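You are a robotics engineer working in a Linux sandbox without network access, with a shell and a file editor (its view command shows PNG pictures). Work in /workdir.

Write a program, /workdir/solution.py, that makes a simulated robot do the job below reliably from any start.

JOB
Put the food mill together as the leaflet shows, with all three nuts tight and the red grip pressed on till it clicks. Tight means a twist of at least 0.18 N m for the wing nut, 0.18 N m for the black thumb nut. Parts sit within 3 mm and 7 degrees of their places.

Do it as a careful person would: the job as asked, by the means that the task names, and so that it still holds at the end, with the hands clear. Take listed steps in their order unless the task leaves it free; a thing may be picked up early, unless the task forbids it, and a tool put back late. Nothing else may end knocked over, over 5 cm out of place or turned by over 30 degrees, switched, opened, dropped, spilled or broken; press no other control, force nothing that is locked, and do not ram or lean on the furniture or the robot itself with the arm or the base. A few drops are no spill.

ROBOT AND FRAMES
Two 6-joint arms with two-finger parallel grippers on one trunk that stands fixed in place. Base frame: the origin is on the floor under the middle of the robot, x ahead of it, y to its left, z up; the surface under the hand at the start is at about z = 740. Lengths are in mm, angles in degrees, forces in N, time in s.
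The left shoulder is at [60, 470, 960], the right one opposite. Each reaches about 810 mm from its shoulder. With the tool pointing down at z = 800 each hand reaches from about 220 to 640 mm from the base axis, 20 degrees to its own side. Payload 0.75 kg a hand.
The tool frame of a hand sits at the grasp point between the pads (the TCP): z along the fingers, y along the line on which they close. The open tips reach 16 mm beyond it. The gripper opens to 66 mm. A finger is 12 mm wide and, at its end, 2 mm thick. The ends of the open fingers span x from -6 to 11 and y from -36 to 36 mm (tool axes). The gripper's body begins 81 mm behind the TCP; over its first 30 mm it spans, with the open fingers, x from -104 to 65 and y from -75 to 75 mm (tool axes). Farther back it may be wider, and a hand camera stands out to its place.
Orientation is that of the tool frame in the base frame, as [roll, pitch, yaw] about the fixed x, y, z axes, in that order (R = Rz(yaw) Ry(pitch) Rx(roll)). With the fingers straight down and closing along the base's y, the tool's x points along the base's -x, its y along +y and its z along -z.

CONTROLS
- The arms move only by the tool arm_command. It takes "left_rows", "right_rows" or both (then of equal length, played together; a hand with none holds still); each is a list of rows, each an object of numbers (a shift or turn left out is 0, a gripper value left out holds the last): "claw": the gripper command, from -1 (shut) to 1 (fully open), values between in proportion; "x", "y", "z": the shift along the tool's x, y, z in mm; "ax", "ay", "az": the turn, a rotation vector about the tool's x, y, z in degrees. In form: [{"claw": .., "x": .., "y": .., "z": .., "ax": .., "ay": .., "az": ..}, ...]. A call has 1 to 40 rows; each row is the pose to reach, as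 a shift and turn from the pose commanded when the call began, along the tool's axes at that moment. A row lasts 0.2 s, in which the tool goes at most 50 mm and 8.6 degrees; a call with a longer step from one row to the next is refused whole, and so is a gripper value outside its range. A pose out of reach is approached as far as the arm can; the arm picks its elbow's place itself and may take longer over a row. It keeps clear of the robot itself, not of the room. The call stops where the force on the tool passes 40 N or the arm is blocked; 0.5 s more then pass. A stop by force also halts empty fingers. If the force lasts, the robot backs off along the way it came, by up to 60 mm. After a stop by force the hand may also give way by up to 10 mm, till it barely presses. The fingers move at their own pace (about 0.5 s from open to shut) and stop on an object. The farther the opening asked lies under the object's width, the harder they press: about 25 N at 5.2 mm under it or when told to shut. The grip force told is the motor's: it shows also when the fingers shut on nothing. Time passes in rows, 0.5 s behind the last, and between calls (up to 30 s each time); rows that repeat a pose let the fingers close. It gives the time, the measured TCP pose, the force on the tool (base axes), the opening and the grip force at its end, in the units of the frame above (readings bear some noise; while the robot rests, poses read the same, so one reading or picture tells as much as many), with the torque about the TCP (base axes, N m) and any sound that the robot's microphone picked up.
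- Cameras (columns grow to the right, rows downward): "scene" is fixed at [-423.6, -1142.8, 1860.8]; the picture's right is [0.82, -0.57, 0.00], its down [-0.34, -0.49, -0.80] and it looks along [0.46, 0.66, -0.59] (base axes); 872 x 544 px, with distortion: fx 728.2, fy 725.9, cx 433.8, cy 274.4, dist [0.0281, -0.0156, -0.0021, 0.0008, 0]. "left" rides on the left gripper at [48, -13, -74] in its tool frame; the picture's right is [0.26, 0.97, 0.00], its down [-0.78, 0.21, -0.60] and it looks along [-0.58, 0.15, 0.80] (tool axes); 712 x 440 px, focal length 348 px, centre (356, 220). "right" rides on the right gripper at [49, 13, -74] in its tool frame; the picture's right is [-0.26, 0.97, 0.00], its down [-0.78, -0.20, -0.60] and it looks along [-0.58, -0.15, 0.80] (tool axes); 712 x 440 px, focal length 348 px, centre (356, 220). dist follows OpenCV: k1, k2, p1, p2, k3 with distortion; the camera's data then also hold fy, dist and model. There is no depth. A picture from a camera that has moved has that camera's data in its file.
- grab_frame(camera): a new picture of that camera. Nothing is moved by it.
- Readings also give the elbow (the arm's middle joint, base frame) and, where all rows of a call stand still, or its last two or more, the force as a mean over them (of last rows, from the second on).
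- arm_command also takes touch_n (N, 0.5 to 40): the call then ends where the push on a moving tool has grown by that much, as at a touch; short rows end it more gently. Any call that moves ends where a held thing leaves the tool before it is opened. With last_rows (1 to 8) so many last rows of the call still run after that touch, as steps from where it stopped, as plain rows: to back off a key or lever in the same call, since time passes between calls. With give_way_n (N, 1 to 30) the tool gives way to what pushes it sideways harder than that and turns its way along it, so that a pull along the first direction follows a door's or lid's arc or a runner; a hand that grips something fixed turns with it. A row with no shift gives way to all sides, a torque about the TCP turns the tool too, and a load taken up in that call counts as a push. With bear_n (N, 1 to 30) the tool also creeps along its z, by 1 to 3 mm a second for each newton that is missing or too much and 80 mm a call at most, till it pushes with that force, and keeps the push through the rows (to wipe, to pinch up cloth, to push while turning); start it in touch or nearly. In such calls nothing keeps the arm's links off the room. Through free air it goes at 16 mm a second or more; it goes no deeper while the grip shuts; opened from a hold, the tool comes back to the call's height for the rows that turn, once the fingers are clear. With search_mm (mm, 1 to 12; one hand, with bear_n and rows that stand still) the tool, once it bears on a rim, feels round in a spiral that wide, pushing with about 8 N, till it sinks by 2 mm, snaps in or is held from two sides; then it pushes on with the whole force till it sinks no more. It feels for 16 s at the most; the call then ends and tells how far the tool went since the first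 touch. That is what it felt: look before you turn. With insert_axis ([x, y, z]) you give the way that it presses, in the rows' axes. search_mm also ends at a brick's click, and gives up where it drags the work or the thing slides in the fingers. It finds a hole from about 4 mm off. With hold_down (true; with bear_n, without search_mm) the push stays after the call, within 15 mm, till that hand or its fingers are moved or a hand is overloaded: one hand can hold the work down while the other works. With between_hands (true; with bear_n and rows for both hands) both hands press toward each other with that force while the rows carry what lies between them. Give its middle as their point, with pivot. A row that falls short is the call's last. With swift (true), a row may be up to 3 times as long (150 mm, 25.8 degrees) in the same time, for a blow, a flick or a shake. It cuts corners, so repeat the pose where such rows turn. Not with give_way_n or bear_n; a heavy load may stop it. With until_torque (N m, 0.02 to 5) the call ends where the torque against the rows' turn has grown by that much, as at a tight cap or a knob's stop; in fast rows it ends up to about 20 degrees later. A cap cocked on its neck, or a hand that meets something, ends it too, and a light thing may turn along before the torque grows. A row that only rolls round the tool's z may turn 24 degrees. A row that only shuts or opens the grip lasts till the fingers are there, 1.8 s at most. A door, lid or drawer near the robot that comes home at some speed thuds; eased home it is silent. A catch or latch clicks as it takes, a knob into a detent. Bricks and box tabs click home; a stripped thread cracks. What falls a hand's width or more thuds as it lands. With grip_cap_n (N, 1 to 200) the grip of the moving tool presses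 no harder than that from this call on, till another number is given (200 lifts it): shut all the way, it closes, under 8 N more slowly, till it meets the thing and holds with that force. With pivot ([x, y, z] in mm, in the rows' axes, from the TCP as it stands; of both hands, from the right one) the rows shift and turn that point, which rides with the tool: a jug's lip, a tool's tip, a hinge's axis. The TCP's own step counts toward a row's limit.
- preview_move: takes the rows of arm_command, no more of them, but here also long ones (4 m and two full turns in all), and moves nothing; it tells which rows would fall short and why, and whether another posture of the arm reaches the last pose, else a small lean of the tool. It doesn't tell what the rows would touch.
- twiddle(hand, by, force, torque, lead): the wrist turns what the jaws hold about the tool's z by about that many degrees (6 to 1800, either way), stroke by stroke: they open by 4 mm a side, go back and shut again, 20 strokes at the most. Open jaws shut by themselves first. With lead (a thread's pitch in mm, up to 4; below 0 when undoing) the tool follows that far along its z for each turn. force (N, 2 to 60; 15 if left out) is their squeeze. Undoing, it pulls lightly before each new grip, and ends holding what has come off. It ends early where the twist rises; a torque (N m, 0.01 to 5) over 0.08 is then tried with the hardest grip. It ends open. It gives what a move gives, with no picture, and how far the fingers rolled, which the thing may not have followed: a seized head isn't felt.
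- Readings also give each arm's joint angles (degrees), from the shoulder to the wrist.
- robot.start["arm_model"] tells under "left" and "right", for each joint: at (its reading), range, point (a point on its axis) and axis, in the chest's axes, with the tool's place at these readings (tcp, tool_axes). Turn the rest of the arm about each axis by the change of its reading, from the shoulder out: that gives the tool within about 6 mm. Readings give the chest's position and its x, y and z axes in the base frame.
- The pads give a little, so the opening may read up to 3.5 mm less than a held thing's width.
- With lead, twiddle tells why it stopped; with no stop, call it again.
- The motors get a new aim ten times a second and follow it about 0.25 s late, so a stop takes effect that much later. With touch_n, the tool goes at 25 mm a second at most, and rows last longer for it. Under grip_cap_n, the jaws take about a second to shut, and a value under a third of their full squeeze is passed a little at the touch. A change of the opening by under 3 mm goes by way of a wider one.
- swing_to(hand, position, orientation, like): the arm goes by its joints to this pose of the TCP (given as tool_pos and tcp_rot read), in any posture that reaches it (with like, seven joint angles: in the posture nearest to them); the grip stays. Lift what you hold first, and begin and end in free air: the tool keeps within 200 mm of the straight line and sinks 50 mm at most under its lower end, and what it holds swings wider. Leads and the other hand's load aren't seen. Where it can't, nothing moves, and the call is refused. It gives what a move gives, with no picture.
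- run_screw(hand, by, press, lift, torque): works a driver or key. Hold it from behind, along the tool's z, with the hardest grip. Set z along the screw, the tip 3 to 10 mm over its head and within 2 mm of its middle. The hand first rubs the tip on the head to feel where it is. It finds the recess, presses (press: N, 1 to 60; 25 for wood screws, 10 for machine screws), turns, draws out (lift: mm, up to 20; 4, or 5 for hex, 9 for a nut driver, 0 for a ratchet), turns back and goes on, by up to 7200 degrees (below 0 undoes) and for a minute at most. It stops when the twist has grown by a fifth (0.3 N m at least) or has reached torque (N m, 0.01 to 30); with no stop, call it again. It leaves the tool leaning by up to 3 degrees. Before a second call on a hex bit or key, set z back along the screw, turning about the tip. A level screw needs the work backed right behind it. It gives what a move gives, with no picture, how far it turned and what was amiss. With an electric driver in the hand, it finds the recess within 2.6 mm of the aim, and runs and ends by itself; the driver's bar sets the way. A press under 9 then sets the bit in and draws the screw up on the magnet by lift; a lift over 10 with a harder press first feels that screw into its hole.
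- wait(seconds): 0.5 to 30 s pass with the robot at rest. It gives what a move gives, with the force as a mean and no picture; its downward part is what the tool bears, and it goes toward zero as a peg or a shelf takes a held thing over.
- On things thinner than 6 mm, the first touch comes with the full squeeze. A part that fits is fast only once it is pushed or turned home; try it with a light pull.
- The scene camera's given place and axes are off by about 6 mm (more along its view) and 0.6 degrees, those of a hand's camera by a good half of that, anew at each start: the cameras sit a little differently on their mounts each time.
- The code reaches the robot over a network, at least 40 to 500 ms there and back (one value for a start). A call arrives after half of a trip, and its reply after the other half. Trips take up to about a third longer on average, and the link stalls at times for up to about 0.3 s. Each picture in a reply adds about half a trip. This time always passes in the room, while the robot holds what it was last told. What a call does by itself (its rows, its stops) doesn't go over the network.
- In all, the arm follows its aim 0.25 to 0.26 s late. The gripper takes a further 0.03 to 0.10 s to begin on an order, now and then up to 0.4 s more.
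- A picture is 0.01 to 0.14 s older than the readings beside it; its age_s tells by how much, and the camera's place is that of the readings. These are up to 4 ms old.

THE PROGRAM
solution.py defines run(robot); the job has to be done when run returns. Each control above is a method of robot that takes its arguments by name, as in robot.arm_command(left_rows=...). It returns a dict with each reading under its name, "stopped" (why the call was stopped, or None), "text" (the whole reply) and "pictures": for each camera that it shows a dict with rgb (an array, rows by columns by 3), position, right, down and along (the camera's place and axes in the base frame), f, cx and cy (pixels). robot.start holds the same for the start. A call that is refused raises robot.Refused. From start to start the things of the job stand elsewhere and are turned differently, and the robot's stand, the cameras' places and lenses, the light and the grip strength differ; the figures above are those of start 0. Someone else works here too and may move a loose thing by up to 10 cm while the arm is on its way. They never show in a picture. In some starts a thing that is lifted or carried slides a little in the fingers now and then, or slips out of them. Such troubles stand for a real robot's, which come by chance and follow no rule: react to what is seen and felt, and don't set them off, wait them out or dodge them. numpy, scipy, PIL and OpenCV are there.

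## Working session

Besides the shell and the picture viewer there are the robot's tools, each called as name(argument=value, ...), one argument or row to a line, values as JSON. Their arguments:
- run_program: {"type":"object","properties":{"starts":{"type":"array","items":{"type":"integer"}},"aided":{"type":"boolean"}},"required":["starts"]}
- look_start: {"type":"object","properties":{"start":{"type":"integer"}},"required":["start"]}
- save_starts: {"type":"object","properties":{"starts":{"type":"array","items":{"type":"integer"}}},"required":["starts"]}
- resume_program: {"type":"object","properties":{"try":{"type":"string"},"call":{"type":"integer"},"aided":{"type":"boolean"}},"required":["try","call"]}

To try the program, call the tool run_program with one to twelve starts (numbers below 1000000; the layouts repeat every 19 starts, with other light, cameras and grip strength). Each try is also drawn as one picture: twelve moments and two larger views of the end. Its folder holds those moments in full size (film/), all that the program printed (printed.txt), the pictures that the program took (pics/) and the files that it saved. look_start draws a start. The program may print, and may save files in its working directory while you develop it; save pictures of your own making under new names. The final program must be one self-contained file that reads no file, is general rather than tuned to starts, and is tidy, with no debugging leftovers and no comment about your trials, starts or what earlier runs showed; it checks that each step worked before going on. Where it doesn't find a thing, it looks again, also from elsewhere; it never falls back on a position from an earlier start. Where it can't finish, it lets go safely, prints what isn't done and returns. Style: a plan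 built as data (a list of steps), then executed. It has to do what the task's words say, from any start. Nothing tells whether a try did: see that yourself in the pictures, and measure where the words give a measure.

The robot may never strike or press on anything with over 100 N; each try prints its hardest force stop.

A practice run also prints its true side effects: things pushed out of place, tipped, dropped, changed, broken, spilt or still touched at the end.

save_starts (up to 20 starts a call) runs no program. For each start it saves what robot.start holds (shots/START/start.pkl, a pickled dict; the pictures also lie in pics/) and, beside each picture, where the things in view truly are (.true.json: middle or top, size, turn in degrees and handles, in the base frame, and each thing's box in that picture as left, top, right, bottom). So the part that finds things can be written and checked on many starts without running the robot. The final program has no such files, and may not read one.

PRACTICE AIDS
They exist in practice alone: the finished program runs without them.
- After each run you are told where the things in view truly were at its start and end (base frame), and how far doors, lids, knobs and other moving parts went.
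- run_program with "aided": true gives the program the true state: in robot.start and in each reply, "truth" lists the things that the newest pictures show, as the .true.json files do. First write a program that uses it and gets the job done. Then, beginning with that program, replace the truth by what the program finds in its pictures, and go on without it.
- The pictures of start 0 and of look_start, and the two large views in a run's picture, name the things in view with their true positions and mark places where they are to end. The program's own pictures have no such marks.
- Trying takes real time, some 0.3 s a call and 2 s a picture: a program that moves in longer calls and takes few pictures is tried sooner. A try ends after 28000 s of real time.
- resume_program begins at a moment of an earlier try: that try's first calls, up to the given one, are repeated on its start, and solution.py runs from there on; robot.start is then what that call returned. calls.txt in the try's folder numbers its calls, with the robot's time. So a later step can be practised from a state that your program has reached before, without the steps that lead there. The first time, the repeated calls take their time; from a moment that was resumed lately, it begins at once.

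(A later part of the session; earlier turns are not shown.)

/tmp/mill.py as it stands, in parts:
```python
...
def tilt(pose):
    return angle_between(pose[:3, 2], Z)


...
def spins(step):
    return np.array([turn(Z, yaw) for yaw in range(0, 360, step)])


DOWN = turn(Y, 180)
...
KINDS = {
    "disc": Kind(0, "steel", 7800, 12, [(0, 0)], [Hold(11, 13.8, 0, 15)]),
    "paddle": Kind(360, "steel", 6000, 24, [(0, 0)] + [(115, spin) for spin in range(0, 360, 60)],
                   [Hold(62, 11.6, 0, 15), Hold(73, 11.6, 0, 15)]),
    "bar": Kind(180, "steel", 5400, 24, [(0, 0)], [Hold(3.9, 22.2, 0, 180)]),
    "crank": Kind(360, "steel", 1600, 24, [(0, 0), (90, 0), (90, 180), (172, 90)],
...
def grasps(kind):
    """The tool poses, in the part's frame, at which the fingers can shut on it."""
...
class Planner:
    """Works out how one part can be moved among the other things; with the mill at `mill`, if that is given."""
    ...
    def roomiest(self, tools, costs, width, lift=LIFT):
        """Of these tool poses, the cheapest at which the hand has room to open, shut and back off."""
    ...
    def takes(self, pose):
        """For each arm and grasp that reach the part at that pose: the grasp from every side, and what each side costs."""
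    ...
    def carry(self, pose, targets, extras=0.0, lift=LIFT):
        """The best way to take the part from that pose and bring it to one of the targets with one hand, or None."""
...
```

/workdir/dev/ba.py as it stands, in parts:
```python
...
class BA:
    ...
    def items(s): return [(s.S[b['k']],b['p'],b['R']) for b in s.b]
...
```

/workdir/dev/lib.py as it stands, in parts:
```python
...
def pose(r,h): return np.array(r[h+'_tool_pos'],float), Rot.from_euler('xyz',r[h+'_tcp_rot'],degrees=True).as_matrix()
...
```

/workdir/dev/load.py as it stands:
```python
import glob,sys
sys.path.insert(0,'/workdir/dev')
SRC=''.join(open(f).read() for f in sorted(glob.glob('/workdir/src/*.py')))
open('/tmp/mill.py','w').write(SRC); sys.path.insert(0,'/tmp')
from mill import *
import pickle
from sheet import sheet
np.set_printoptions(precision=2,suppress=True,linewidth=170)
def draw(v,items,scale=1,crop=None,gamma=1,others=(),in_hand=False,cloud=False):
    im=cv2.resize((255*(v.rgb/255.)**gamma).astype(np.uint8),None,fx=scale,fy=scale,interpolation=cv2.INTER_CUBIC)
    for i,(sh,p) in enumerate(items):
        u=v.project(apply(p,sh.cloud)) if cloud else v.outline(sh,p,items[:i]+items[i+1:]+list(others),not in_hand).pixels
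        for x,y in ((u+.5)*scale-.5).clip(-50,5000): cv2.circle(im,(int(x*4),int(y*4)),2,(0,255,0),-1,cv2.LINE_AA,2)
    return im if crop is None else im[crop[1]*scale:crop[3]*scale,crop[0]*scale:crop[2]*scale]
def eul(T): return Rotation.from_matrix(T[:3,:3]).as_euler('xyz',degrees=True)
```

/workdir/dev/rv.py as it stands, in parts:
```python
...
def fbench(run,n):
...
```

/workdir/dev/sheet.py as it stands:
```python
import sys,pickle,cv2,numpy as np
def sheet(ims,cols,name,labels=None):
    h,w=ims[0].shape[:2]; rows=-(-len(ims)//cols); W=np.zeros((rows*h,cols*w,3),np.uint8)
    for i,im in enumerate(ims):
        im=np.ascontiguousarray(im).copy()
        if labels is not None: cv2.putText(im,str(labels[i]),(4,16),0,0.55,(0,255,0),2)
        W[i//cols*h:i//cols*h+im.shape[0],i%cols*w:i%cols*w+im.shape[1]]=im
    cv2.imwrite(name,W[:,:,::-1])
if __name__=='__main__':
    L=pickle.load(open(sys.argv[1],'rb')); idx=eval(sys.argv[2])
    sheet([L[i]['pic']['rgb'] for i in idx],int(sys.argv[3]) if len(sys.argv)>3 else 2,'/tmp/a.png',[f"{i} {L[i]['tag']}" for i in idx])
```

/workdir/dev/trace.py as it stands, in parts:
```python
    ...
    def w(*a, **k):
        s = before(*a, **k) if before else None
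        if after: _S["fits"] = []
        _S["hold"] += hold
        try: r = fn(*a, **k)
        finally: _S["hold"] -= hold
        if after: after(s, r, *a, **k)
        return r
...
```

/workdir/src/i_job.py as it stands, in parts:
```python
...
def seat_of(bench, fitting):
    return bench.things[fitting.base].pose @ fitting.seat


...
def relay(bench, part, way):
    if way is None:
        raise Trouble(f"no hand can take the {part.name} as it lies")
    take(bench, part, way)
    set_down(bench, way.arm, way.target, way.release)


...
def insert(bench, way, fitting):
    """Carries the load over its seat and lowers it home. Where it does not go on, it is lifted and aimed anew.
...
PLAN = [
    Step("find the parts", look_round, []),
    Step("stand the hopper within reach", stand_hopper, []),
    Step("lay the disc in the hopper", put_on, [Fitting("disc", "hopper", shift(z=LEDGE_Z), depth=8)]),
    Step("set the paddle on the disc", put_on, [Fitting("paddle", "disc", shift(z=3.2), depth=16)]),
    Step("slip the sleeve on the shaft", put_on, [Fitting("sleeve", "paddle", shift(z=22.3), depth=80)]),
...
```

```bash
cd /workdir && cat src/d_arm.py; cat src/f_parts.py
```

```text
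# ---------------------------------------------------------------- one arm

FULL_OPENING = 66.0
ARM_DOUBT = np.r_[np.radians([2, 1.5, 1.5, 4, 4, 2]), np.radians([0, 0.08, 0.15, 0.2, 0.2, 0]) + 1e-6,
                  spread(12, 0.12), spread(4, 0.35)]


class Link:
    """The robot, its newest readings, and whether a snap fit was last heard to close rather than to pop open."""

    def __init__(self, robot):
        self.robot, self.reading, self.clicked = robot, robot.start, False

    def call(self, control, **arguments):
        try:
            reply = getattr(self.robot, control)(**arguments)
        except self.robot.Refused as refusal:
            raise Trouble(f"{control} was refused: {refusal}") from None
        if "left_tool_pos" in reply:
            self.reading = reply
        for sound in re.findall(r"snap|click|pop", "".join(re.findall(r"^heard.*", reply.get("text", ""), re.MULTILINE))):
            self.clicked = sound != "pop"
        return reply


def slackness(side, joints):
    """How far each joint's aim lies from the joint at rest, and how much farther it must lead to move it."""
    load = weight_torques(*forward(side, joints))
    return (np.radians(load * [0, -0.135, -0.115, -0.4, -0.4, 0]),
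            np.radians([0.135, 0.2 + 0.075 * abs(load[1]), 0.33, 0.18, 0.22, 0.125]))


def between(start, end, mm, degrees):
    """Poses from after start up to end, no farther apart than that."""
    step = difference(end, start)
    count = int(max(np.linalg.norm(step[:3]) / mm, np.degrees(np.linalg.norm(step[3:])) / degrees)) + 1
    return [nudged(start, step * k / count) for k in range(1, count + 1)]


def claw(opening):
    return float(np.clip(2 * opening / FULL_OPENING - 1, -1, 1))


def allowed(joints):
    return ((joints > JOINT_RANGE[0]) & (joints < JOINT_RANGE[1])).all(-1)


class Arm:
    """An arm as it truly stands: its readings, put right by the errors that calibration has found.

    errors: the joints' offsets and their sag, the stand's shift and turn, the camera's shift and turn.
    aim: the joint angles last commanded; only a guess while the arm is `adrift` after a stop.
    load, hold, origin: the part in the fingers, where they hold it, and the pose from which they took it.
    taken, grip: its pose in the tool frame as it was taken, and as it was last seen.
    """

    def __init__(self, link, name):
        self.link, self.name, self.side = link, name, SIDES[name]
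        self.errors = np.zeros(len(ARM_DOUBT))
        self.aim, self.adrift = self.joints(), True
        self.load = self.hold = self.origin = self.taken = self.grip = None
        camera = link.reading["pictures"][name]
        axes = Rotation.from_matrix(np.array([camera["right"], camera["down"], camera["along"]]).T).as_matrix()
        self.given_mount = inverse(self.read_pose()) @ frame(camera["position"], axes)

    def read(self, what):
        return np.array(self.link.reading[f"{self.name}_{what}"], float)

    @property
    def opening(self):
        return float(self.read("opening"))

    def read_pose(self):
        return frame(self.read("tool_pos"), Rotation.from_euler("xyz", self.read("tcp_rot"), degrees=True).as_matrix())

    def joints(self):
        return backward(self.side, self.read_pose())

    def stand(self):
        return frame(shoulder(self.side) + self.errors[12:15], rotation(self.errors[15:18])) @ frame(-shoulder(self.side))

    def bent(self, joints):
        return self.errors[:6] + self.errors[6:12] * weight_torques(*forward(self.side, joints))

    def tool_at(self, joints):
        return self.stand() @ forward(self.side, joints + self.bent(joints))[0]

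    def tool(self):
        return self.tool_at(self.joints())

    def tool_slopes(self, joints):
        tool, points, directions = forward(self.side, joints + self.bent(joints))
        slopes = jacobian(tool[:3, 3], points, directions)
        return np.hstack([slopes, slopes * weight_torques(tool, points, directions),
                          lever(tool[:3, 3] - shoulder(self.side)), np.zeros((6, 6))])

    def mount(self):
        return nudged(self.given_mount, self.errors[18:])

    def bulk(self, tool, opening=None):
        """The hand and its load, with the tool at that pose."""
        load = [(self.load.shape, tool @ self.grip)] if self.load else []
        return hand(tool, self.opening if opening is None else opening) + load

    def joints_for(self, tool):
        """The readings at which the tool truly has this pose."""
        true = backward(self.side, inverse(self.stand()) @ tool)
        return true - self.bent(true - self.errors[:6])

    def strain(self, tools):
        """How awkward each of these poses is for the arm; infinite if it has too little room to move there."""
        true = backward(self.side, inverse(self.stand()) @ tools)
        joints = true - self.errors[:6]
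        used = ((joints - EASY_RANGE[:, None]) / (JOINT_RANGE - EASY_RANGE)[:, None]).max(0).clip(0)
        feasible = (used < 0.86).all(-1) & (true[..., 2] > JOINT_RANGE[0, 2])
        return np.where(feasible, 3 * (used ** 2).sum(-1) + 0.05 * joints[..., 5] ** 2, np.inf)

    def drawn_in(self, tool):
        """The pose, moved level towards the shoulder as far as is needed to reach it with ease."""
        for _ in range(40):
            if self.joints_for(tool)[2] > JOINT_RANGE[0, 2] + 0.06:
                break
            tool = frame(5 * unit((shoulder(self.side) - apply(tool, -HAND * Z)) * (1, 1, 0))) @ tool
        return tool

    def rows(self, aims, opening):
        back, rows = inverse(forward(self.side, self.aim)[0]), []
        for aim in aims:
            step = back @ forward(self.side, aim)[0]
            rows.append(dict(zip(("x", "y", "z", "ax", "ay", "az"), np.r_[step[:3, 3], np.degrees(rotation_vector(step))].tolist())))
            if opening is not None:
                rows[-1]["claw"] = claw(opening)
        return rows

    def command(self, rows, aim, **options):
        """Sends rows that end at these joint angles. False if they ended at the torque asked for."""
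        reply = self.link.call("arm_command", **{f"{self.name}_rows": rows}, **options)
        stop = reply["stopped"] or ("out of reach" if "approached as far" in reply["text"] else None)
        moved = not np.allclose(aim, self.aim)
        self.aim, self.adrift = (self.joints(), True) if stop else (aim, self.adrift)
        stop = stop if moved else reply["stopped"]
        if stop and "left the tool" in stop:
            raise Slipped(f"something slipped out of the {self.name} hand")
        if stop and "torque grew" not in stop:
            raise Trouble(f"the {self.name} arm stopped: {stop}")
        return not stop

    def play(self, aims, opening=None):
        """Sends the joints' aims, one a row."""
        for first in range(0, len(aims), 20):
            batch = aims[first:first + 20]
            self.command(self.rows(batch, opening), batch[-1])

    def paced(self, aims, pace):
        """The way through these aims, cut into rows of at most `pace` mm."""
        aims, lengths = np.array([self.aim] + aims), [0.0]
        for start, end in zip(aims, aims[1:]):
            tool, points, directions = forward(self.side, (start + end) / 2)
            speed = jacobian(tool[:3, 3], points, directions) @ (end - start)
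            lengths.append(max(np.linalg.norm(speed[:3]) / pace, np.degrees(np.linalg.norm(speed[3:])) / min(6.5, pace), 1e-3))
        ends = np.cumsum(lengths)
        marks = np.linspace(0, ends[-1], int(ends[-1]) + 2)[1:]
        return list(np.transpose([np.interp(marks, ends, angles) for angles in aims.T]))

    def follow(self, path, pace, opening=None):
        """Takes the joints along a path of readings, leading each by the lag that its friction causes."""
        if not allowed(np.array(path[-1])):
            raise Trouble(f"a pose is out of the {self.name} arm's reach")
        start, aims, gone = self.joints(), [], np.zeros(6)
        sag, friction = slackness(self.side, start)
        way = np.clip((self.aim - start - sag) / friction, -1, 1)
        for before, joints in zip([start] + path, path):
            step = joints - before
            gone = np.where(gone * step >= 0, gone + step, step)
            way = np.where(abs(gone) > 0.0008, np.sign(gone), way)
            sag, friction = slackness(self.side, joints)
            aims += [before + sag + way * friction] * (not aims) + [joints + sag + way * friction]
        self.play(self.paced(aims, pace), opening)

    def line(self, start, end):
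        return [self.joints_for(pose) for pose in between(start, end, 12, 4)]

    def glide(self, tool, pace=10.0, opening=None):
        self.follow(self.line(self.tool(), tool), pace, opening)

    def settle(self, point, target, within=0.8, height=1.5, tries=6):
        """Brings a point of the tool to target. The wrist, which moves only in jerks, is left as it stands."""
        for _ in range(tries):
            joints, place = self.joints(), apply(self.tool(), point)
            miss, (sag, friction) = target - place, slackness(self.side, joints)
            if np.hypot(*miss[:2]) < within and abs(miss[2]) < height:
                return
            slopes = jacobian(place, *forward(self.side, joints)[1:])[:3]
            used = [0, 1, 2] if abs(miss[2]) > 0.8 * height else [0, 2]
            step = np.zeros(6)
            step[used] = np.linalg.solve(slopes[:len(used), used], miss[:len(used)]).clip(-0.02, 0.02)
            way = np.sign(step) * (abs(step) * np.linalg.norm(slopes, axis=0) > 0.5 * within)
            lead = np.clip(way * (self.aim - joints - sag), 0.5 * friction, friction + 0.004)
            self.play([np.where(way, joints + sag + way * (lead + 0.7 * abs(step)), self.aim)])

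    def roll(self, degrees, feed=0.0, opening=None, rests=0, **options):
        """Turns the tool about its own axis (clockwise if positive) while it advances by feed, then rests some rows.

        With an opening, the fingers open that far for the turn and shut again after it.
        """
        shares = np.linspace(0, 1, int(abs(degrees) / (22 if opening else 15)) + 2)
        first, *rows = [{"az": float(degrees * part), "z": float(feed * part)} for part in shares]
        if opening:
            rows = [{**first, "claw": claw(opening)}] * 2 + rows + rows[-1:] + [{**rows[-1], "claw": -1}] * 3
        aim = backward(self.side, forward(self.side, self.aim)[0] @ shift(z=feed) @ turn(Z, degrees))
        return self.command(rows + rows[-1:] * rests, aim, **options)

    def relax(self):
        """Takes all push off the joints."""
        self.play(self.paced([self.joints() + slackness(self.side, self.joints())[0]], 10))

    def anchor(self):
        """Makes the commanded pose a known one. The hand has to be in free air."""
        aim = self.joints()
        self.link.call("swing_to", hand=self.name, position=self.read("tool_pos").tolist(),
                       orientation=self.read("tcp_rot").tolist(), like=self.read("joint angles").tolist())
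        self.aim, self.adrift = aim, False

    def set_fingers(self, opening):
        self.play([self.aim] * 4, opening)

    def look(self):
        return View(self.link.call("grab_frame", camera=self.name)["pictures"][self.name], self)


# ---------------------------------------------------------------- the parts

Hold = namedtuple("Hold", "height width yaw step")
Kind = namedtuple("Kind", "period colour footprint tips_up rests holds")

# period: the turn about its axis after which a part looks the same (0: any).  footprint: in mm2.
# tips_up: from how far over it falls back upright.  rests: the ways it can lie, as (tilt, spin about its axis).
# holds: where on its axis the fingers take it, how wide it is there, and from which sides (yaw, then every step).
KINDS = {
    "disc": Kind(0, "steel", 7800, 12, [(0, 0)], [Hold(11, 13.8, 0, 15)]),
    "paddle": Kind(360, "steel", 6000, 24, [(0, 0)] + [(115, spin) for spin in range(0, 360, 60)],
                   [Hold(62, 11.6, 0, 15), Hold(73, 11.6, 0, 15)]),
    "bar": Kind(180, "steel", 5400, 24, [(0, 0)], [Hold(3.9, 22.2, 0, 180)]),
    "crank": Kind(360, "steel", 1600, 24, [(0, 0), (90, 0), (90, 180), (172, 90)],
                  [Hold(7, 19.8, 0, 180), Hold(12.5, 19.8, 90, 180)]),
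    "grip": Kind(0, "red", 550, 12, [(0, 0), (80, 0), (180, 0)], [Hold(27, 27, 0, 15)]),
    "sleeve": Kind(0, "black", 480, 12, [(0, 0), (90, 0)], [Hold(31, 21.6, 0, 15), Hold(21, 21.6, 0, 15)]),
    "thumb nut": Kind(0, "black", 600, 36, [(0, 0), (92, 0), (180, 0)], [Hold(7.5, 25.5, 0, 15)]),
    "wing nut": Kind(180, "steel", 220, 36, [(0, 0), (121, 0), (90, 25), (90, -25), (45, 90), (180, 0)],
                     [Hold(4.5, 13.8, 0, 180), Hold(10, 31.4, 90, 180), Hold(7, 13.8, 0, 180), Hold(13, 31.4, 90, 180)]),
}
LYING = spread((20, 20, 2), (6, 6, 20))
FOUND = 0.42


def laid(shape, pose, place, boards):
    """The pose with the shape's middle over that place, let down on what lies under it."""
    pose = frame(np.r_[place[:2] - apply(pose, shape.middle)[:2], 0]) @ pose
    points = apply(pose, shape.cloud)
    return shift(z=(ground(points, boards) - points[:, 2]).max()) @ pose


def rested(views, shape, fit, boards, others):
    """The pose of a fit, put right by the way in which the shape comes to rest, as far as the views agree."""
    middle = apply(fit.pose, shape.middle)
    arms = apply(fit.pose, shape.cloud) - middle
    axes = np.c_[np.linalg.svd(arms[:, :2], full_matrices=False)[2], [0, 0]]
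    axes /= [[np.sqrt((np.cross(axis, arms) ** 2).sum(1).mean())] for axis in axes]
    steps = grid(3.61, 0.2)[:, :2]
    poses = np.array([laid(shape, frame(axes=rotation(step @ axes)) @ fit.pose, middle, boards) for step in steps])
    rises = carried(poses, shape.middle[None])[:, 0, 2] - middle[2]
    best = (rises + 0.05 * (steps ** 2).sum(1)).argmin()
    calm = align(views, shape, shift(z=-rises[best]) @ poses[best], spread(3, (0.003, 0.003, 3)), 1.5, others)
    drop = (laid(shape, calm.pose, apply(calm.pose, shape.middle), boards) - calm.pose)[2, 3]
    return shift(z=drop / 2) @ calm.pose if calm.share > 0.8 * fit.share and abs(drop) < 6 else fit.pose


def lies(kind, place, boards):
    """The poses in which a part may lie at that place: at rest, or leaning off the edge of a board."""
    shape, period, rests = SHAPES[kind], KINDS[kind].period, KINDS[kind].rests
    step = int(np.clip(250 / shape.radius, 3, 15))
    poses = [turn(Z, yaw) @ turn(X, slant) @ turn(Z, spin) for slant, spin in rests
             for yaw in range(0, 360 if slant % 180 else max(period, 1), max(step, 10) if slant else step)]
    for _, board in boards:
        local = apply(inverse(board), [*place[:2], TABLE_Z])[:2]
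        beyond = abs(local) - (105, 155)
        for way in np.flatnonzero((abs(beyond) < 0.7 * shape.radius + 5) & (beyond.max() < shape.radius)):
            edge = np.cross(Z, board[:3, way] * np.sign(local[way]))
            poses += [turn(edge, lean) @ turn(Z, yaw) for lean in (11, 22, 34, 46) if lean * shape.radius < 1700
                      for yaw in range(0, max(period, 1), max(step, 10))]
    return [laid(shape, pose, place, boards) for pose in poses]


def has_colour(views, kind, pose):
    red, light = [], []
    for view in views:
        inside = view.silhouette([(SHAPES[kind], pose)]) & ~view.masked
        red.append(view.red[inside])
        light.append(view.rgb[inside].max(1) / np.percentile(view.rgb[::8, ::8].max(2), 75))
    red, light = np.concatenate([[0], *red]).mean(), np.median(np.concatenate([[0.4], *light]))
    return {"red": red > 0.5, "black": light < 0.47, "steel": red < 0.3 and light > 0.32}[KINDS[kind].colour]


def least_share(kind):
    """How much of a part's outline has to be found; less where its colour tells it from the table."""
    return FOUND if KINDS[kind].colour == "steel" else 0.35


def likeliest(fits):
    """The best fit; where there is little between them, one that stands upright."""
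    return max(fits, key=lambda fit: fit.share + 0.05 * (tilt(fit.pose) < 6))


def fit_part(views, kind, cells, boards, others):
    """The best fit of a part whose middle lies over one of these cells; None if it has the wrong colour."""
    shape, place = SHAPES[kind], np.r_[cells.mean(0), TABLE_Z + 10]
    views = showing(views, place, 4, others)
    if len(views) < 2:
        return None
    step = CELL if shape.radius > 30 else CELL / 2
    places = np.unique(np.round((cells[:, None] + grid(CELL, step)[:, :2]).reshape(-1, 2) / step), axis=0) * step
    places = places[np.linalg.norm(places - place[:2], axis=1) < max(30, np.ptp(cells, axis=0).max() / 2 - 0.3 * shape.radius)]
    found = scan(views[:3], shape, lies(kind, place, boards), np.c_[places - place[:2], 0 * places[:, 0]], step, None, others)
    by_tilt = {round(tilt(pose)): pose for pose in found[::-1]}
    found = [pose for pose in found if by_tilt[round(tilt(pose))] is pose]
    found = found[:1] + [laid(shape, pose, apply(pose, shape.middle), boards) for pose in found[:3] + [by_tilt[0]]]
    fit = likeliest([align(views, shape, pose, LYING, step, others) for pose in found])
    return fit if has_colour(views, kind, fit.pose) else None


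def patches(marked, smallest):
    count, labels = cv2.connectedComponents(np.uint8(marked))
    return [CELLS[labels == label] for label in range(1, count) if (labels == label).sum() * CELL ** 2 >= smallest]


def find_part(views, kind, marked, boards, others):
    """The best fit of a part among the marked CELLS, or None."""
    area, best = KINDS[kind].footprint, None
    for cells in sorted(patches(marked, 0.3 * area), key=lambda cells: abs(np.log(len(cells) * CELL ** 2 / area))):
        fit = fit_part(views, kind, cells, boards, others)
        if fit and fit.share > (best.share if best else least_share(kind)):
            best = fit
        if best and best.share > 0.6:
            break
    return best
```

```bash
cd /workdir && cat dev/rv.py; cat dev/trace.py; ls runs/035_start121/ov | tail -12
```

```text
# replay of views recorded by trace.py
import sys,glob,pickle
sys.path.insert(0,'/workdir/dev')
from load import *
import load
np.set_printoptions(precision=2,suppress=True,linewidth=200)
class FakeArm:
    def __init__(s,d): s.d=d; s.opening=d['opening']; s.name=d['arm']; s.side=SIDES[s.name]
    def joints(s): return s.d['joints']
    def tool_at(s,j): return s.d['tool']
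    def mount(s): return inverse(s.d['tool'])@s.d['camera']
def rdir(run): return glob.glob(f'/workdir/runs/{run}')[0]
def rview(run,n):
    d=pickle.load(open(f'{rdir(run)}/ov/{n:04d}.pkl','rb'))
    v=View(dict(rgb=cv2.imdecode(d['rgb'],1),f=d['focal'],cx=d['centre'][0]+.5,cy=d['centre'][1]+.5),FakeArm(d))
    return v,d
def rbench(run,n):
    v,d=rview(run,n)
    b=Bench.__new__(Bench)
    kinds = {"left board": "board", "right board": "board", "peg": "peg", "leaflet": "leaflet", "hopper": "hopper", **PARTS}
    st=max((pickle.load(open(f,'rb')) for f in glob.glob(rdir(run)+'/state*.pkl')),key=lambda s:s['n'] if s['n']<=n else -1)
    b.things={k:Thing(k,kind,d['things'][k],None,st['things'][k][1]) for k,kind in kinds.items()}
    b.hopper=b.things['hopper']; b.top=st['top']; b.failures=0; b.shunned=[]; b.random=np.random.default_rng(0)
    a=v.arm; a.load=None; held=[]
    if d['load']:
        a.load=b.things[d['load'][0]]; a.grip,a.taken=d['load'][1:3]; held=[(a.load.shape,v.tool@a.grip)]
        a.hold=min(KINDS[a.load.kind].holds,key=lambda h:abs(h.width-a.opening))
    b.arms=[a]
    return b,v,held,d
def dd(a,b): d=difference(a,b); return np.r_[d[:3],np.degrees(d[3:])]
def draw(v,items,sc=2):
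    im=cv2.resize(v.rgb,None,fx=sc,fy=sc,interpolation=cv2.INTER_CUBIC)
    for i,(sh,p) in enumerate(items):
        for x,y in (v.outline(sh,p,items[:i]+items[i+1:]).pixels*sc+(sc-1)/2).clip(-50,5000): cv2.circle(im,(int(x*4),int(y*4)),3,(0,255,0),-1,cv2.LINE_AA,2)
    return im
import os
def pair(run,last):
    prev=max(int(f[:4]) for f in os.listdir(rdir(run)+'/ov') if int(f[:4])<last)
    b,v,held,d=rbench(run,last); return b,[rview(run,prev)[0],v],d
def lines(run,pat):
    import re
    return [(int(l[1:5]),l) for l in open(rdir(run)+'/trace.txt') if re.search(pat,l)]
def fbench(run,n):
    "a bench with real Arm objects; the other arm parked"
    b,v,held,d=rbench(run,n)
    st=max((pickle.load(open(f,'rb')) for f in glob.glob(rdir(run)+'/state*.pkl')),key=lambda s:s['n'] if s['n']<=n else -1)
    class L: pass
    link=L(); link.reading={}; link.clicked=False; arms=[]
    for name,s in zip(SIDES,st['arms']):
        a=Arm.__new__(Arm); a.link,a.name,a.side=link,name,SIDES[name]; a.errors,a.aim,a.adrift,a.given_mount=s; a.load=a.hold=a.origin=a.taken=a.grip=None
        q=d['joints'] if name==d['arm'] else a.joints_for(frame((270,480*a.side,1080))@DOWN)
        T=forward(a.side,q)[0]
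        link.reading.update({f'{name}_tool_pos':T[:3,3],f'{name}_tcp_rot':Rotation.from_matrix(T[:3,:3]).as_euler('xyz',degrees=True),f'{name}_opening':d['opening'] if name==d['arm'] else 66})
        if name==d['arm']:
            me=a
            if v.arm.load: a.load,a.hold,a.grip,a.taken=v.arm.load,v.arm.hold,v.arm.grip,v.arm.taken
        arms.append(a)
    b.arms,b.link=arms,link
    return b,me,v


# ======== development trace (not part of the final program)
import os, pickle, time, functools, traceback
np.set_printoptions(precision=1, suppress=True, linewidth=200)
_log, _S = open("trace.txt", "w", buffering=1), dict(n=0, depth=0, pend=[], hold=0, bench=None, fits=[], truth=[], t=0, pic=0)
os.makedirs("ov", exist_ok=True)
def say(*a): print(f"[{_S['n']:4d} {_S['t']:4.0f}s]", *a, file=_log)
def _d(a, b): d = difference(a, b); return np.r_[d[:3], np.degrees(d[3:])]
def _flush():
    b = _S["bench"]
    for n, v, held in _S["pend"]:
        items = b.scenery() + ([(v.arm.load.shape, v.tool @ v.arm.grip)] if v.arm.load else [])
        im = cv2.resize(v.rgb, None, fx=2, fy=2, interpolation=cv2.INTER_CUBIC)
        for i, (sh, p) in enumerate(items):
            for x, y in (v.outline(sh, p, items[:i] + items[i + 1:]).pixels * 2 + .5).clip(-50, 5000): cv2.circle(im, (int(x * 4), int(y * 4)), 3, (0, 255, 0), -1, cv2.LINE_AA, 2)
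        cv2.imwrite(f"ov/{n:04d}.jpg", im[:, :, ::-1], [1, 85])
    _S["pend"] = []
_call = Link.call
def _mycall(self, control, **kw):
    if not _S["hold"] and _S["pend"]: _flush()
    _S["n"] += 1
    r = _call(self, control, **kw)
    _S["t"] = r.get("time", _S["t"])
    if r.get("stopped") and "torque grew" not in r["stopped"]: say("STOP", r["stopped"][:150])
    for l in r.get("text", "").splitlines():
        if l.startswith("heard"): say(l)
    if "approached as far" in r.get("text", ""): say("FAR", [l for l in r["text"].splitlines() if "approached as far" in l][0][:400])
    for h in SIDES:
        if f"{h}_force" in r and np.linalg.norm(r[f"{h}_force"]) > 22: say("force", h, r[f"{h}_force"])
    if r.get("truth"): _S["truth"] = r["truth"]
    return r
Link.call = _mycall
_look = Arm.look
def _mylook(self):
    v = _look(self); b = _S["bench"]
    if b.top is not None: _S["pend"].append((_S["n"], v, None))
    pickle.dump(dict(arm=self.name, joints=v.joints, opening=v.opening, tool=v.tool, camera=v.camera, focal=v.focal, centre=v.centre, rgb=cv2.imencode(".png", v.rgb)[1], truth=_S["truth"],
                     things={n: t.pose for n, t in b.things.items()}, load=self.load and (self.load.name, self.grip, self.taken), errors=self.errors), open(f"ov/{_S['n']:04d}.pkl", "wb"))
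    return v
Arm.look = _mylook
_align = align
def align(*a, **k):
    f = _align(*a, **k); _S["fits"].append(f); return f
def _shares(): return " ".join(f"{f.share:.2f}" for f in _S["fits"][-7:]) + (f" len{_S['fits'][-1].length:.0f}" if _S["fits"] else "")
def _wrap(owner, name, before=None, after=None, hold=False):
    fn = getattr(owner, name) if owner else globals()[name]
    @functools.wraps(fn)
    def w(*a, **k):
        s = before(*a, **k) if before else None
        if after: _S["fits"] = []
        _S["hold"] += hold
        try: r = fn(*a, **k)
        finally: _S["hold"] -= hold
        if after: after(s, r, *a, **k)
        return r
    setattr(owner, name, w) if owner else globals().__setitem__(name, w)
def _way(w): return f"{w.arm.name} cost {w.cost:.1f} hold {w.hold.height} tilt {tilt(w.start @ w.grasp @ DOWN):.0f}->{tilt(w.target @ w.grasp @ DOWN):.0f} open {w.opening:.0f}/{w.release:.0f} to {w.target[:3, 3]} t{tilt(w.target):.0f}"
_NM = {'disc': 'disc', 'paddle': 'paddle', 'bar': 'bridge', 'crank': 'mill crank', 'grip': 'grip', 'sleeve': 'sleeve', 'thumb nut': 'thumb', 'wing nut': 'wing'}
def _true(p):
    T = [t for t in _S["truth"] if _NM[p.kind] in t["name"]]
    if not T or p.pose is None: return ""
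    P = apply(p.pose, p.shape.corners); c = (P.min(0) + P.max(0)) / 2; t = min(T, key=lambda t: np.linalg.norm(t["centre"] - c))
    return f"| true-off {c - t['centre']} tilt {t['tilt']} z {t['foot_top_z']}"
_bf = best_fit
def best_fit(fits, **k):
    if traceback.extract_stack()[-2].name == "inspect": _S["ins"] = " ".join(f"{f.share:.2f}" for f in fits) + f" len{fits[0].length:.0f}"
    return _bf(fits, **k)
_wrap(Bench, "views_of", None, lambda s, r, b, p, *a: len(r) < 2 and say(" views", len(r)) or len(r) == 2 and angle_between(r[0].eye - p, r[1].eye - p) < 30 and say(f" parallax {angle_between(r[0].eye - p, r[1].eye - p):.0f}"), hold=True); _wrap(Bench, "survey", hold=True)
_wrap(Bench, "locate", lambda b, p: p.pose, lambda s, r, b, p: say("locate", p.name, p.pose[:3, 3], f"t{tilt(p.pose):.0f}", s is not None and _d(p.pose, s), _shares(), _true(p)))
_wrap(Bench, "search", lambda b, p: say("SEARCH", p.name))
_wrap(Bench, "seek_mill", lambda b: say("SEEK hopper"))
_wrap(Bench, "check_grip", lambda b, a: a.grip, lambda s, r, b, a: say(" grip", f"o{a.opening:.1f}", _d(a.grip @ shift(z=a.hold.height), s @ shift(z=a.hold.height)), f"best {max(f.share for f in _S['fits']):.2f} first {_S['fits'][0].share:.2f} len{_S['fits'][0].length:.0f}"))
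_wrap(Bench, "refit_mill", lambda b, *a: b.hopper.pose, lambda s, r, b, *a: say(" mill", r, _d(b.hopper.pose, s), _shares()))
_wrap(Bench, "follow_mill", lambda b, *a: b.hopper.pose, lambda s, r, b, *a: say(" track", True, _d(b.hopper.pose @ shift(z=140), s @ shift(z=140)), f"z{b.hopper.pose[2, 3] - TABLE_Z:.1f} best {max(f.share for f in _S['fits']):.2f} first {_S['fits'][0].share:.2f} len{_S['fits'][0].length:.0f}"))
_wrap(Bench, "track_swing", lambda b, *a: b.hopper.pose, lambda s, r, b, *a: say(" swing", _d(b.hopper.pose, s), b.hopper.pose[:2, 3], round(heading(b.hopper.pose[:3, 0])), _shares()))
_wrap(Bench, "refit_on_mill", lambda b, v, p, *a, **k: p.pose, lambda s, r, b, v, p, *a, **k: say(" on mill", p.name, _d(p.pose, s), f"best {max(f.share for f in _S['fits']):.2f} len{_S['fits'][0].length:.0f}"))
_wrap(None, "shut_on", lambda b, p, w: say("take", p.name, _way(w)))
_wrap(None, "slide_hopper", lambda b, P: say("slide", P[0, :2, 3], round(heading(P[0, :3, 0])), P[-1, :2, 3], round(heading(P[-1, :3, 0]))))
_wrap(None, "lower", None, lambda s, r, a, seat, *x: say(f" lower -> {r} {(inverse(seat) @ a.tool() @ a.grip)[2, 3]:.1f}", "F", a.read("force")))
_wrap(None, "press", None, lambda s, r, b, a, o: say("   eased", (a.tool() @ a.grip)[:3, 3], "F", a.read("force")))
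_wrap(None, "let_go", lambda a, o: say(" let go", a.load.name, (a.tool() @ a.grip)[:3, 3], f"t{tilt(a.tool() @ a.grip):.0f}"))
_wrap(None, "inspect", None, lambda s, r, b, p, *a: say(" inspect", p.name, r is not None and _d(r, np.eye(4)), _S.pop("ins", ""), _true(p)))
_wrap(None, "recover", lambda b, t: say("TROUBLE", repr(t), "".join(f" <{f.name}:{f.lineno}" for f in traceback.extract_tb(t.__traceback__)[::-1][:6])))
_wrap(Arm, "roll", None, lambda s, r, a, d, *x, **k: d > 0 and say(f"  roll {d:.0f} {r} z {a.tool()[2, 3] - TABLE_Z:.1f} o {a.opening:.1f} T {a.read('wrist_torque')[2]:.2f} F {a.read('force')}"))
_wrap(Arm, "glide", None, lambda s, r, a, t, *x: traceback.extract_stack()[-3].name == "move" and say("   low", _d(a.tool() @ a.grip, t @ a.grip), f"z {(a.tool() @ a.grip)[2, 3] - TABLE_Z:.1f} F", a.read("force")))
_wrap(Arm, "play", None, lambda s, r, a, *x: traceback.extract_stack()[-3].name == "press" and say("   press", (a.tool() @ a.grip)[:3, 3], f"t{tilt(a.tool() @ a.grip):.1f} o{a.opening:.1f} F", a.read("force"), a.read("wrist_torque")))
_wrap(Arm, "settle", None, lambda s, r, a, p, t, *x, **k: say(" settle", apply(a.tool(), p) - t))
_wrap(None, "calibrate", None, lambda s, r, *a, **k: say("calibrate", np.round(r, 2).tolist()))
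_wrap(Bench, "find_loose", None, lambda s, r, b, v: say("found", [(p.name, None if p.pose is None else (p.pose[:2, 3].round().tolist(), round(tilt(p.pose)))) for p in b.loose()]))
_carry_out = carry_out
def carry_out(bench, step):
    k = [s.title for s in PLAN].index(step.title)
    say(f"==== {k} {step.title} (cpu {time.process_time():.0f})")
    pickle.dump(dict(n=_S["n"], top=bench.top, things={n: (t.pose, t.fitted) for n, t in bench.things.items()}, arms=[(a.errors, a.aim, a.adrift, a.given_mount) for a in bench.arms]), open(f"state{k}.pkl", "wb"))
    return _carry_out(bench, step)
RESUME = None
LAST = 99
def run(robot):
    first = 0
    if RESUME:
        st = pickle.load(open(f"/workdir/runs/{RESUME[0]}/state{RESUME[1]}.pkl", "rb")); first = RESUME[1]; _S["n"] = st["n"]
        robot.start["pictures"] = {h: dict(position=[0, 0, 0], right=X, down=Y, along=Z) for h in SIDES}
    bench = _S["bench"] = Bench(robot)
    if RESUME:
        bench.top = st["top"]
        for n, (p, f) in st["things"].items(): bench.things[n].pose, bench.things[n].fitted = p, f
        for a, s in zip(bench.arms, st["arms"]): a.errors, a.aim, a.adrift, a.given_mount = s
    try:
        for step in PLAN[first:LAST]:
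            if not carry_out(bench, step):
                carry_out(bench, PLAN[-1]); print("NOT DONE:", step.title); return
        print("DONE", _S["n"], "calls", round(_S["t"]), "s, cpu", round(time.process_time()))
    except Exception:
        say(traceback.format_exc()); print(traceback.format_exc()[-600:])
    finally:
        _flush()
0538.jpg
0538.pkl
0540.jpg
0540.pkl
0544.jpg
0544.pkl
0547.jpg
0547.pkl
0553.jpg
0553.pkl
0558.jpg
0558.pkl
```

```bash
cd /workdir && export OMP_NUM_THREADS=1 OPENBLAS_NUM_THREADS=1 && cat dev/load.py && ls runs/035_start121/ov | grep pkl | tr '\n' ' ' | tail -c 400; cat > /tmp/t1.py <<'E'
import sys; sys.path.insert(0,'/workdir/dev')
from rv import *
import time
for n in (494,540):
    b,me,v=fbench('035_start121',n)
    p=b.things['crank']; print(n,p.pose.round(2), tilt(p.pose))
    pl=Planner(b,p)
    for arm,start,hold,sides,costs in pl.takes(p.pose):
        r=pl.roomiest(start@sides,costs,hold.width)
        if r: print(arm.name,hold.height,costs.round(1),round(tilt(start@sides[r.index]@DOWN)),round(r.cost,1))
    f=PLAN[9].fittings[0]; seats=seat_of(b,f)@spins(90)
    t=time.time(); w=pl.carry(p.pose,seats,lift=32); print('carry',w and w.cost); w=pl.relay(seats,32); print('relay',w and (w.cost,tilt(w.target)),time.time()-t)
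E
python /tmp/t1.py; python dev/crop.py 035_start121:482,486,501,547:crank 120
```

```text
import glob,sys
sys.path.insert(0,'/workdir/dev')
SRC=''.join(open(f).read() for f in sorted(glob.glob('/workdir/src/*.py')))
open('/tmp/mill.py','w').write(SRC); sys.path.insert(0,'/tmp')
from mill import *
import pickle
from sheet import sheet
np.set_printoptions(precision=2,suppress=True,linewidth=170)
def draw(v,items,scale=1,crop=None,gamma=1,others=(),in_hand=False,cloud=False):
    im=cv2.resize((255*(v.rgb/255.)**gamma).astype(np.uint8),None,fx=scale,fy=scale,interpolation=cv2.INTER_CUBIC)
    for i,(sh,p) in enumerate(items):
        u=v.project(apply(p,sh.cloud)) if cloud else v.outline(sh,p,items[:i]+items[i+1:]+list(others),not in_hand).pixels
        for x,y in ((u+.5)*scale-.5).clip(-50,5000): cv2.circle(im,(int(x*4),int(y*4)),2,(0,255,0),-1,cv2.LINE_AA,2)
    return im if crop is None else im[crop[1]*scale:crop[3]*scale,crop[0]*scale:crop[2]*scale]
def eul(T): return Rotation.from_matrix(T[:3,:3]).as_euler('xyz',degrees=True)
pkl 0430.pkl 0432.pkl 0434.pkl 0439.pkl 0445.pkl 0447.pkl 0451.pkl 0453.pkl 0455.pkl 0457.pkl 0459.pkl 0461.pkl 0463.pkl 0465.pkl 0467.pkl 0469.pkl 0472.pkl 0474.pkl 0476.pkl 0478.pkl 0480.pkl 0482.pkl 0484.pkl 0486.pkl 0491.pkl 0494.pkl 0498.pkl 0501.pkl 0503.pkl 0505.pkl 0509.pkl 0514.pkl 0516.pkl 0518.pkl 0525.pkl 0527.pkl 0531.pkl 0534.pkl 0538.pkl 0540.pkl 0544.pkl 0547.pkl 0553.pkl 0558.pkl 494 [[ -0.63  -0.09  -0.77 418.77]
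 [ -0.78   0.05   0.63 -96.78]
 [ -0.02   0.99  -0.1  761.51]
 [  0.     0.     0.     1.  ]] 95.75577897136532
carry None
relay None 0.4279954433441162
540 [[ -0.63  -0.07  -0.78 418.54]
 [ -0.78   0.     0.63 -97.  ]
 [ -0.04   1.    -0.05 760.94]
 [  0.     0.     0.     1.  ]] 93.1076537283935
carry None
relay None 0.5090727806091309
```

View /tmp/a.png

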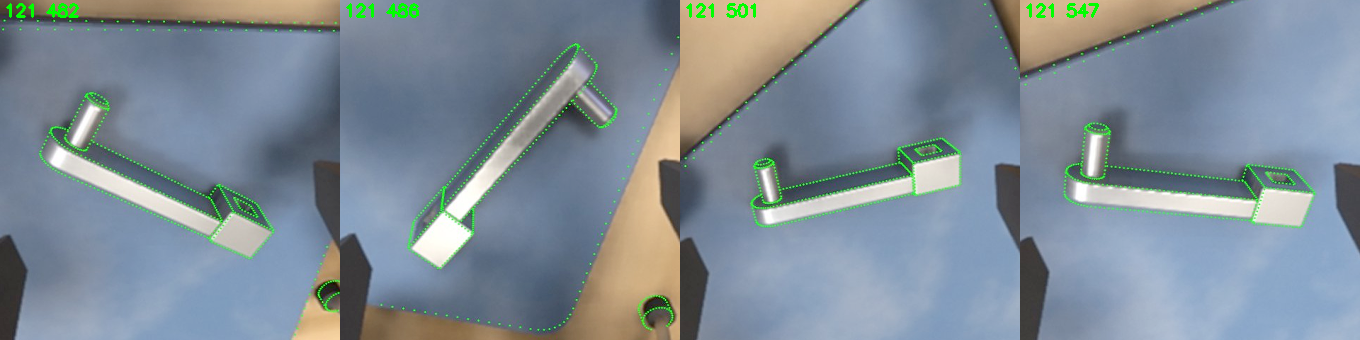

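```bash
cd /workdir && grep -n -A14 '"crank"' src/b_shapes.py | head -60; sed -n 1,200p src/b_shapes.py | grep -n -B2 -A25 "def hand\|def fingers"
```

```text
175:    "crank": Shape([block(-9.9, 9.9, -9.9, 9.9, 0, 14.2), prism([(9.9, 7.8), (9.9, -7.8)] + arc(69, 0, 7.8, -90, 90, 9), 0, 8.3),
176-                    lathe((3.85, 8.3), (3.85, 23.4), (2.9, 24.4), count=16, at=(CRANK_ARM, 0))],
177-                   [closed(block(-4.35, 4.35, -4.35, 4.35, 0, 14.2)[4:])]),
178-    "thumb nut": Shape([lathe((12.6, 0), (12.6, 12.4), (12.2, 14.4), (8, 16.7), (3, 17.3), count=32)],
179-                       holes=[closed(ring(3.3, 0, 16))]),
180-    "grip": Shape([lathe((9.5, 0), (9.5, 16.8)), lathe((9.5, 16.8), (13.3, 23.6), (13.6, 31), (8.9, 38.2), count=32)]),
181-}
182-FITTINGS = hopper_shape(with_rings=False)
183-WHOLE_MILL = Shape(masses=[lathe((102, 0), (102, RIM_Z + 2)), block(-18, 18, -124, 124, RIM_Z, 139), lathe((13, RIM_Z), (13, 156))],
184-                   spacing=5)
185-FINGERS = {side: finger_shape(side) for side in (-1, 1)}
186-PALM = Shape(masses=[block(-30, 30, -80, 80, -125, -77), block(-32, 32, -44, 44, -230, -125),
187-                     block(-109, -27, -30, 30, -165, -77), block(27, 70, -30, 30, -114, -58)], spacing=5)
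188-HAND_CORNERS = np.vstack([PALM.corners, FINGERS[1].corners[:8]])
189-PALM_POINTS = np.array([(x, y, -77) for x, y in [*product((-28, 0, 28), (-78, -52, -26, 0, 26, 52, 78)),
198-
199-
200:def fingers(tool, opening):
```

```bash
cd /workdir && export OMP_NUM_THREADS=1 OPENBLAS_NUM_THREADS=1 && sed -n 140,218p src/b_shapes.py; cat > /tmp/t1.py <<'E'
import sys; sys.path.insert(0,'/workdir/dev')
from rv import *
import time, collections
for k in KINDS:
    d=collections.defaultdict(list)
    for g in grasps(k): d[g.hold].append(g.pitch)
    for h,p in d.items(): print(k,h,sorted(set(p)))
b,me,v=fbench('035_start121',540)
p=b.things['crank']
pl=Planner(b,p)
for arm,start,hold,sides,costs in pl.takes(p.pose):
    print(arm.name,hold.height,costs.round(1),[round(tilt(start@s@DOWN)) for s in sides])
E
python /tmp/t1.py | cut -c1-330
```

```text
    wing = ((7.4, 0.8), (14.9, 7.2), (16, 9.6), (15.2, 16.3), (9.2, 16.8), (5.1, 8.8))
    wings = [np.array([(s * x, y, z) for x, z in wing for y in (-1.85, 1.85)]) for s in (-1, 1)]
    return Shape([lathe((6.8, 0), (7, 8.3))] + wings, [closed(ring(3.3, 8.3, 16))], holes=[closed(ring(3.3, 0, 16))], spacing=1)


def leaflet_shape():
    """Its origin is the middle of its lower edge; it leans back along x."""
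    sheet = apply(turn(Y, 26), block(0, 2, -210, 210, 0, 295))
    return Shape([sheet], masses=[np.vstack([sheet * (1, 0.7, 0.95) + (2, 0, 0), block(8, 193, -147, 147, 0, 2)])], spacing=8)


def finger_shape(side):
    """One finger of a shut hand, in the tool frame."""
    def section(z, x0, x1, y0, y1):
        return [(x, side * y, z) for x in (x0, x1) for y in (y0, y1)]

    tip, middle = section(16, -2.5, 7.6, 0.4, 1.4), section(-16, -13.5, 14, 2.2, 14.8)
    knee, root = section(-36, -20.4, 18, 3.2, 23), section(-62, -27, 27, 3, 27)
    return Shape([np.array(tip + middle)], masses=[np.array(middle + knee), np.array(knee + root + section(-48, -27, 27, 3, 27))],
                 creases=False)


SHAPES = {
    "board": Shape([prism(arc(91.5, 141.5, 13.5, 0, 90, 5) + arc(-91.5, 141.5, 13.5, 90, 180, 5)
                          + arc(-91.5, -141.5, 13.5, 180, 270, 5) + arc(91.5, -141.5, 13.5, 270, 360, 5), 0, BOARD_TOP)],
                   spacing=5),
    "peg": Shape([lathe((6.5, 0), (6.5, 17))]),
    "leaflet": leaflet_shape(),
    "hopper": hopper_shape(),
    "disc": Shape([lathe((50.1, 0), (50.1, 3.2), count=64), lathe((6.9, 3.2), (6.9, 18.2), (5.9, 19.2))]),
    "paddle": paddle_shape(),
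    "sleeve": Shape([lathe((10.8, 0), (10.8, 42), count=32)], [closed(ring(6.5, 42))], holes=[closed(ring(6.5, 0))]),
    "bar": Shape([block(-118.2, 118.2, -11.1, 11.1, 0, 7.8)],
                 [closed(ring(6.5, 7.8))] + [closed(ring(3.5, 7.8, 16, (x, 0))) for x in (-STUD_Y, STUD_Y)]),
    "wing nut": wing_nut_shape(),
    "crank": Shape([block(-9.9, 9.9, -9.9, 9.9, 0, 14.2), prism([(9.9, 7.8), (9.9, -7.8)] + arc(69, 0, 7.8, -90, 90, 9), 0, 8.3),
                    lathe((3.85, 8.3), (3.85, 23.4), (2.9, 24.4), count=16, at=(CRANK_ARM, 0))],
                   [closed(block(-4.35, 4.35, -4.35, 4.35, 0, 14.2)[4:])]),
    "thumb nut": Shape([lathe((12.6, 0), (12.6, 12.4), (12.2, 14.4), (8, 16.7), (3, 17.3), count=32)],
                       holes=[closed(ring(3.3, 0, 16))]),
    "grip": Shape([lathe((9.5, 0), (9.5, 16.8)), lathe((9.5, 16.8), (13.3, 23.6), (13.6, 31), (8.9, 38.2), count=32)]),
}
FITTINGS = hopper_shape(with_rings=False)
WHOLE_MILL = Shape(masses=[lathe((102, 0), (102, RIM_Z + 2)), block(-18, 18, -124, 124, RIM_Z, 139), lathe((13, RIM_Z), (13, 156))],
                   spacing=5)
FINGERS = {side: finger_shape(side) for side in (-1, 1)}
PALM = Shape(masses=[block(-30, 30, -80, 80, -125, -77), block(-32, 32, -44, 44, -230, -125),
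                     block(-109, -27, -30, 30, -165, -77), block(27, 70, -30, 30, -114, -58)], spacing=5)
HAND_CORNERS = np.vstack([PALM.corners, FINGERS[1].corners[:8]])
PALM_POINTS = np.array([(x, y, -77) for x, y in [*product((-28, 0, 28), (-78, -52, -26, 0, 26, 52, 78)),
                                                 *product((-107, -80, -54), (-28, 0, 28))]]
                       + [(x, y, -58) for x, y in product((29, 48, 68), (-28, 0, 28))], float)
TURNING_HAND = Shape(masses=[lathe((25, 16), (58, -62)), lathe((76, -58), (76, -77)), lathe((113, -77), (113, -200))], spacing=5)
STAND_X, STAND_Z = 186.0, 846.0
TABLE = Shape(masses=[block(100, 950, -800, 800, TABLE_Z - 50, TABLE_Z)], spacing=500), np.eye(4)
ROOM = Shape(masses=[block(-300, STAND_X, -800, 800, 600, STAND_Z),
                     block(-40, 165, 370, 570, 800, 1010), block(-40, 165, -570, -370, 800, 1010),
                     block(100, 950, 660, 800, 600, 1500), block(900, 950, -800, 800, 600, 1500)], spacing=500), np.eye(4)


def fingers(tool, opening):
    return [(FINGERS[side], tool @ shift(y=side * opening / 2)) for side in (-1, 1)]


def hand(tool, opening):
    return fingers(tool, opening) + [(PALM, tool)]


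def clearance(movers, fixed, most):
    """The least gap between two lists of (shape, pose), if that is under `most`."""
    apart = cdist(*([apply(pose, shape.middle) for shape, pose in group] for group in (movers, fixed)))
    apart -= np.add.outer(*([shape.radius for shape, _ in group] for group in (movers, fixed)))
    for first, second in np.argwhere(apart < most):
        (shape, pose), (other, place) = movers[first], fixed[second]
        between = inverse(place) @ pose
        most = shape.gap(apply(inverse(between), other.cloud), other.gap(apply(between, shape.cloud), most))
    return most


disc Hold(height=11, width=13.8, yaw=0, step=15) [-70, -63, -56, -49, -42, -35, -28, -21, -14, -7, 0, 7, 14, 21, 28, 35, 42, 49, 56, 63, 70, 77]
paddle Hold(height=62, width=11.6, yaw=0, step=15) [-105, -98, -91, -84, -77, -70, -63, -56, -49, -42, -35, -28, -21, -14, -7, 0, 7, 14, 21, 28, 35, 42, 49, 56, 63, 70, 77, 84, 91, 98, 105, 112]
paddle Hold(height=73, width=11.6, yaw=0, step=15) [-119, -112, -105, -98, -91, -84, -77, -70, -63, -56, -49, -42, -35, -28, -21, -14, -7, 0, 7, 14, 21, 28, 35, 42, 49, 56, 63, 70, 77, 84, 91, 98, 105, 112]
bar Hold(height=3.9, width=22.2, yaw=0, step=180) [-175, -168, -161, -154, -147, -140, -42, -35, -28, -21, -14, -7, 0, 7, 14, 21, 28, 35, 42, 133, 140, 147, 154, 161, 168, 175]
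crank Hold(height=7, width=19.8, yaw=0, step=180) [-175, -168, -161, -154, -147, -140, -133, -126, -119, -105, -98, -91, -84, -77, -70, -63, -56, -49, -42, -35, -28, -21, -14, -7, 0, 7, 14, 21, 28, 35, 42, 49, 56, 63, 84, 91, 98, 105, 112, 119, 126, 133, 140, 147, 154, 161, 168, 175]
crank Hold(height=12.5, width=19.8, yaw=90, step=180) [-35, -28, -21, -14, -7, 0, 7, 14, 21, 28, 35]
grip Hold(height=27, width=27, yaw=0, step=15) [-175, -168, -161, -154, -147, -140, -133, -126, -119, -112, -105, -98, -91, -84, -77, -70, -63, -56, -49, -42, -35, -28, -21, -14, -7, 0, 7, 14, 21, 28, 35, 42, 49, 56, 63, 70, 77, 84, 91, 98, 105, 112, 119, 126, 133, 140, 147, 154, 161, 168, 175]
sleeve Hold(height=31, width=21.6, yaw=0, step=15) [-175, -168, -161, -154, -147, -140, -133, -126, -119, -112, -105, -98, -91, -84, -77, -70, -63, -56, -49, -42, -35, -28, -21, -14, -7, 0, 7, 14, 21, 28, 35, 42, 49, 56, 63, 70, 77, 84, 91, 98, 105, 112, 119, 126, 133, 140, 147, 154, 161, 168, 175]
sleeve Hold(height=21, width=21.6, yaw=0, step=15) [-175, -168, -161, -154, -147, -140, -133, -126, -119, -112, -105, -98, -91, -84, -77, -70, -63, -56, -49, -42, -35, -28, -21, -14, -7, 0, 7, 14, 21, 28, 35, 42, 49, 56, 63, 70, 77, 84, 91, 98, 105, 112, 119, 126, 133, 140, 147, 154, 161, 168, 175]
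thumb nut Hold(height=7.5, width=25.5, yaw=0, step=15) [-175, -168, -161, -154, -147, -140, -133, -126, -119, -112, -105, -98, -91, -84, -77, -70, -63, -56, -49, -42, -35, -28, -21, -14, -7, 0, 7, 14, 21, 28, 35, 42, 49, 56, 63, 70, 77, 84, 91, 98, 105, 112, 119, 126, 133, 140, 147, 154, 161, 168, 175]
wing nut Hold(height=4.5, width=13.8, yaw=0, step=180) [-175, -168, -161, -154, -147, -140, -133, -126, -119, -112, -105, -98, -91, -84, -77, -70, -63, -56, -49, -42, -35, -28, -21, -14, -7, 0, 7, 14, 21, 28, 35, 42, 49, 56, 63, 70, 77, 84, 91, 98, 105, 112, 119, 126, 133, 140, 147, 154, 161, 168, 175]
wing nut Hold(height=10, width=31.4, yaw=90, step=180) [-175, -168, -161, -154, -147, -140, -133, -126, -119, -112, -105, -98, -91, -84, -77, -70, -63, -56, -49, -42, -35, -28, -21, -14, -7, 0, 7, 14, 21, 28, 35, 42, 49, 56, 63, 70, 77, 84, 91, 98, 105, 112, 119, 126, 133, 140, 147, 154, 161, 168, 175]
wing nut Hold(height=7, width=13.8, yaw=0, step=180) [-175, -168, -161, -154, -147, -140, -133, -126, -119, -112, -105, -98, -91, -84, -77, -70, -63, -56, -49, -42, -35, -28, -21, -14, -7, 0, 7, 14, 21, 28, 35, 42, 49, 56, 63, 70, 77, 84, 91, 98, 105, 112, 119, 126, 133, 140, 147, 154, 161, 168, 175]
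wing nut Hold(height=13, width=31.4, yaw=90, step=180) [-175, -168, -161, -154, -147, -140, -133, -126, -119, -112, -105, -98, -91, -84, -77, -70, -63, -56, -49, -42, -35, -28, -21, -14, -7, 0, 7, 14, 21, 28, 35, 42, 49, 56, 63, 70, 77, 84, 91, 98, 105, 112, 119, 126, 133, 140, 147, 154, 161, 168, 175]
```

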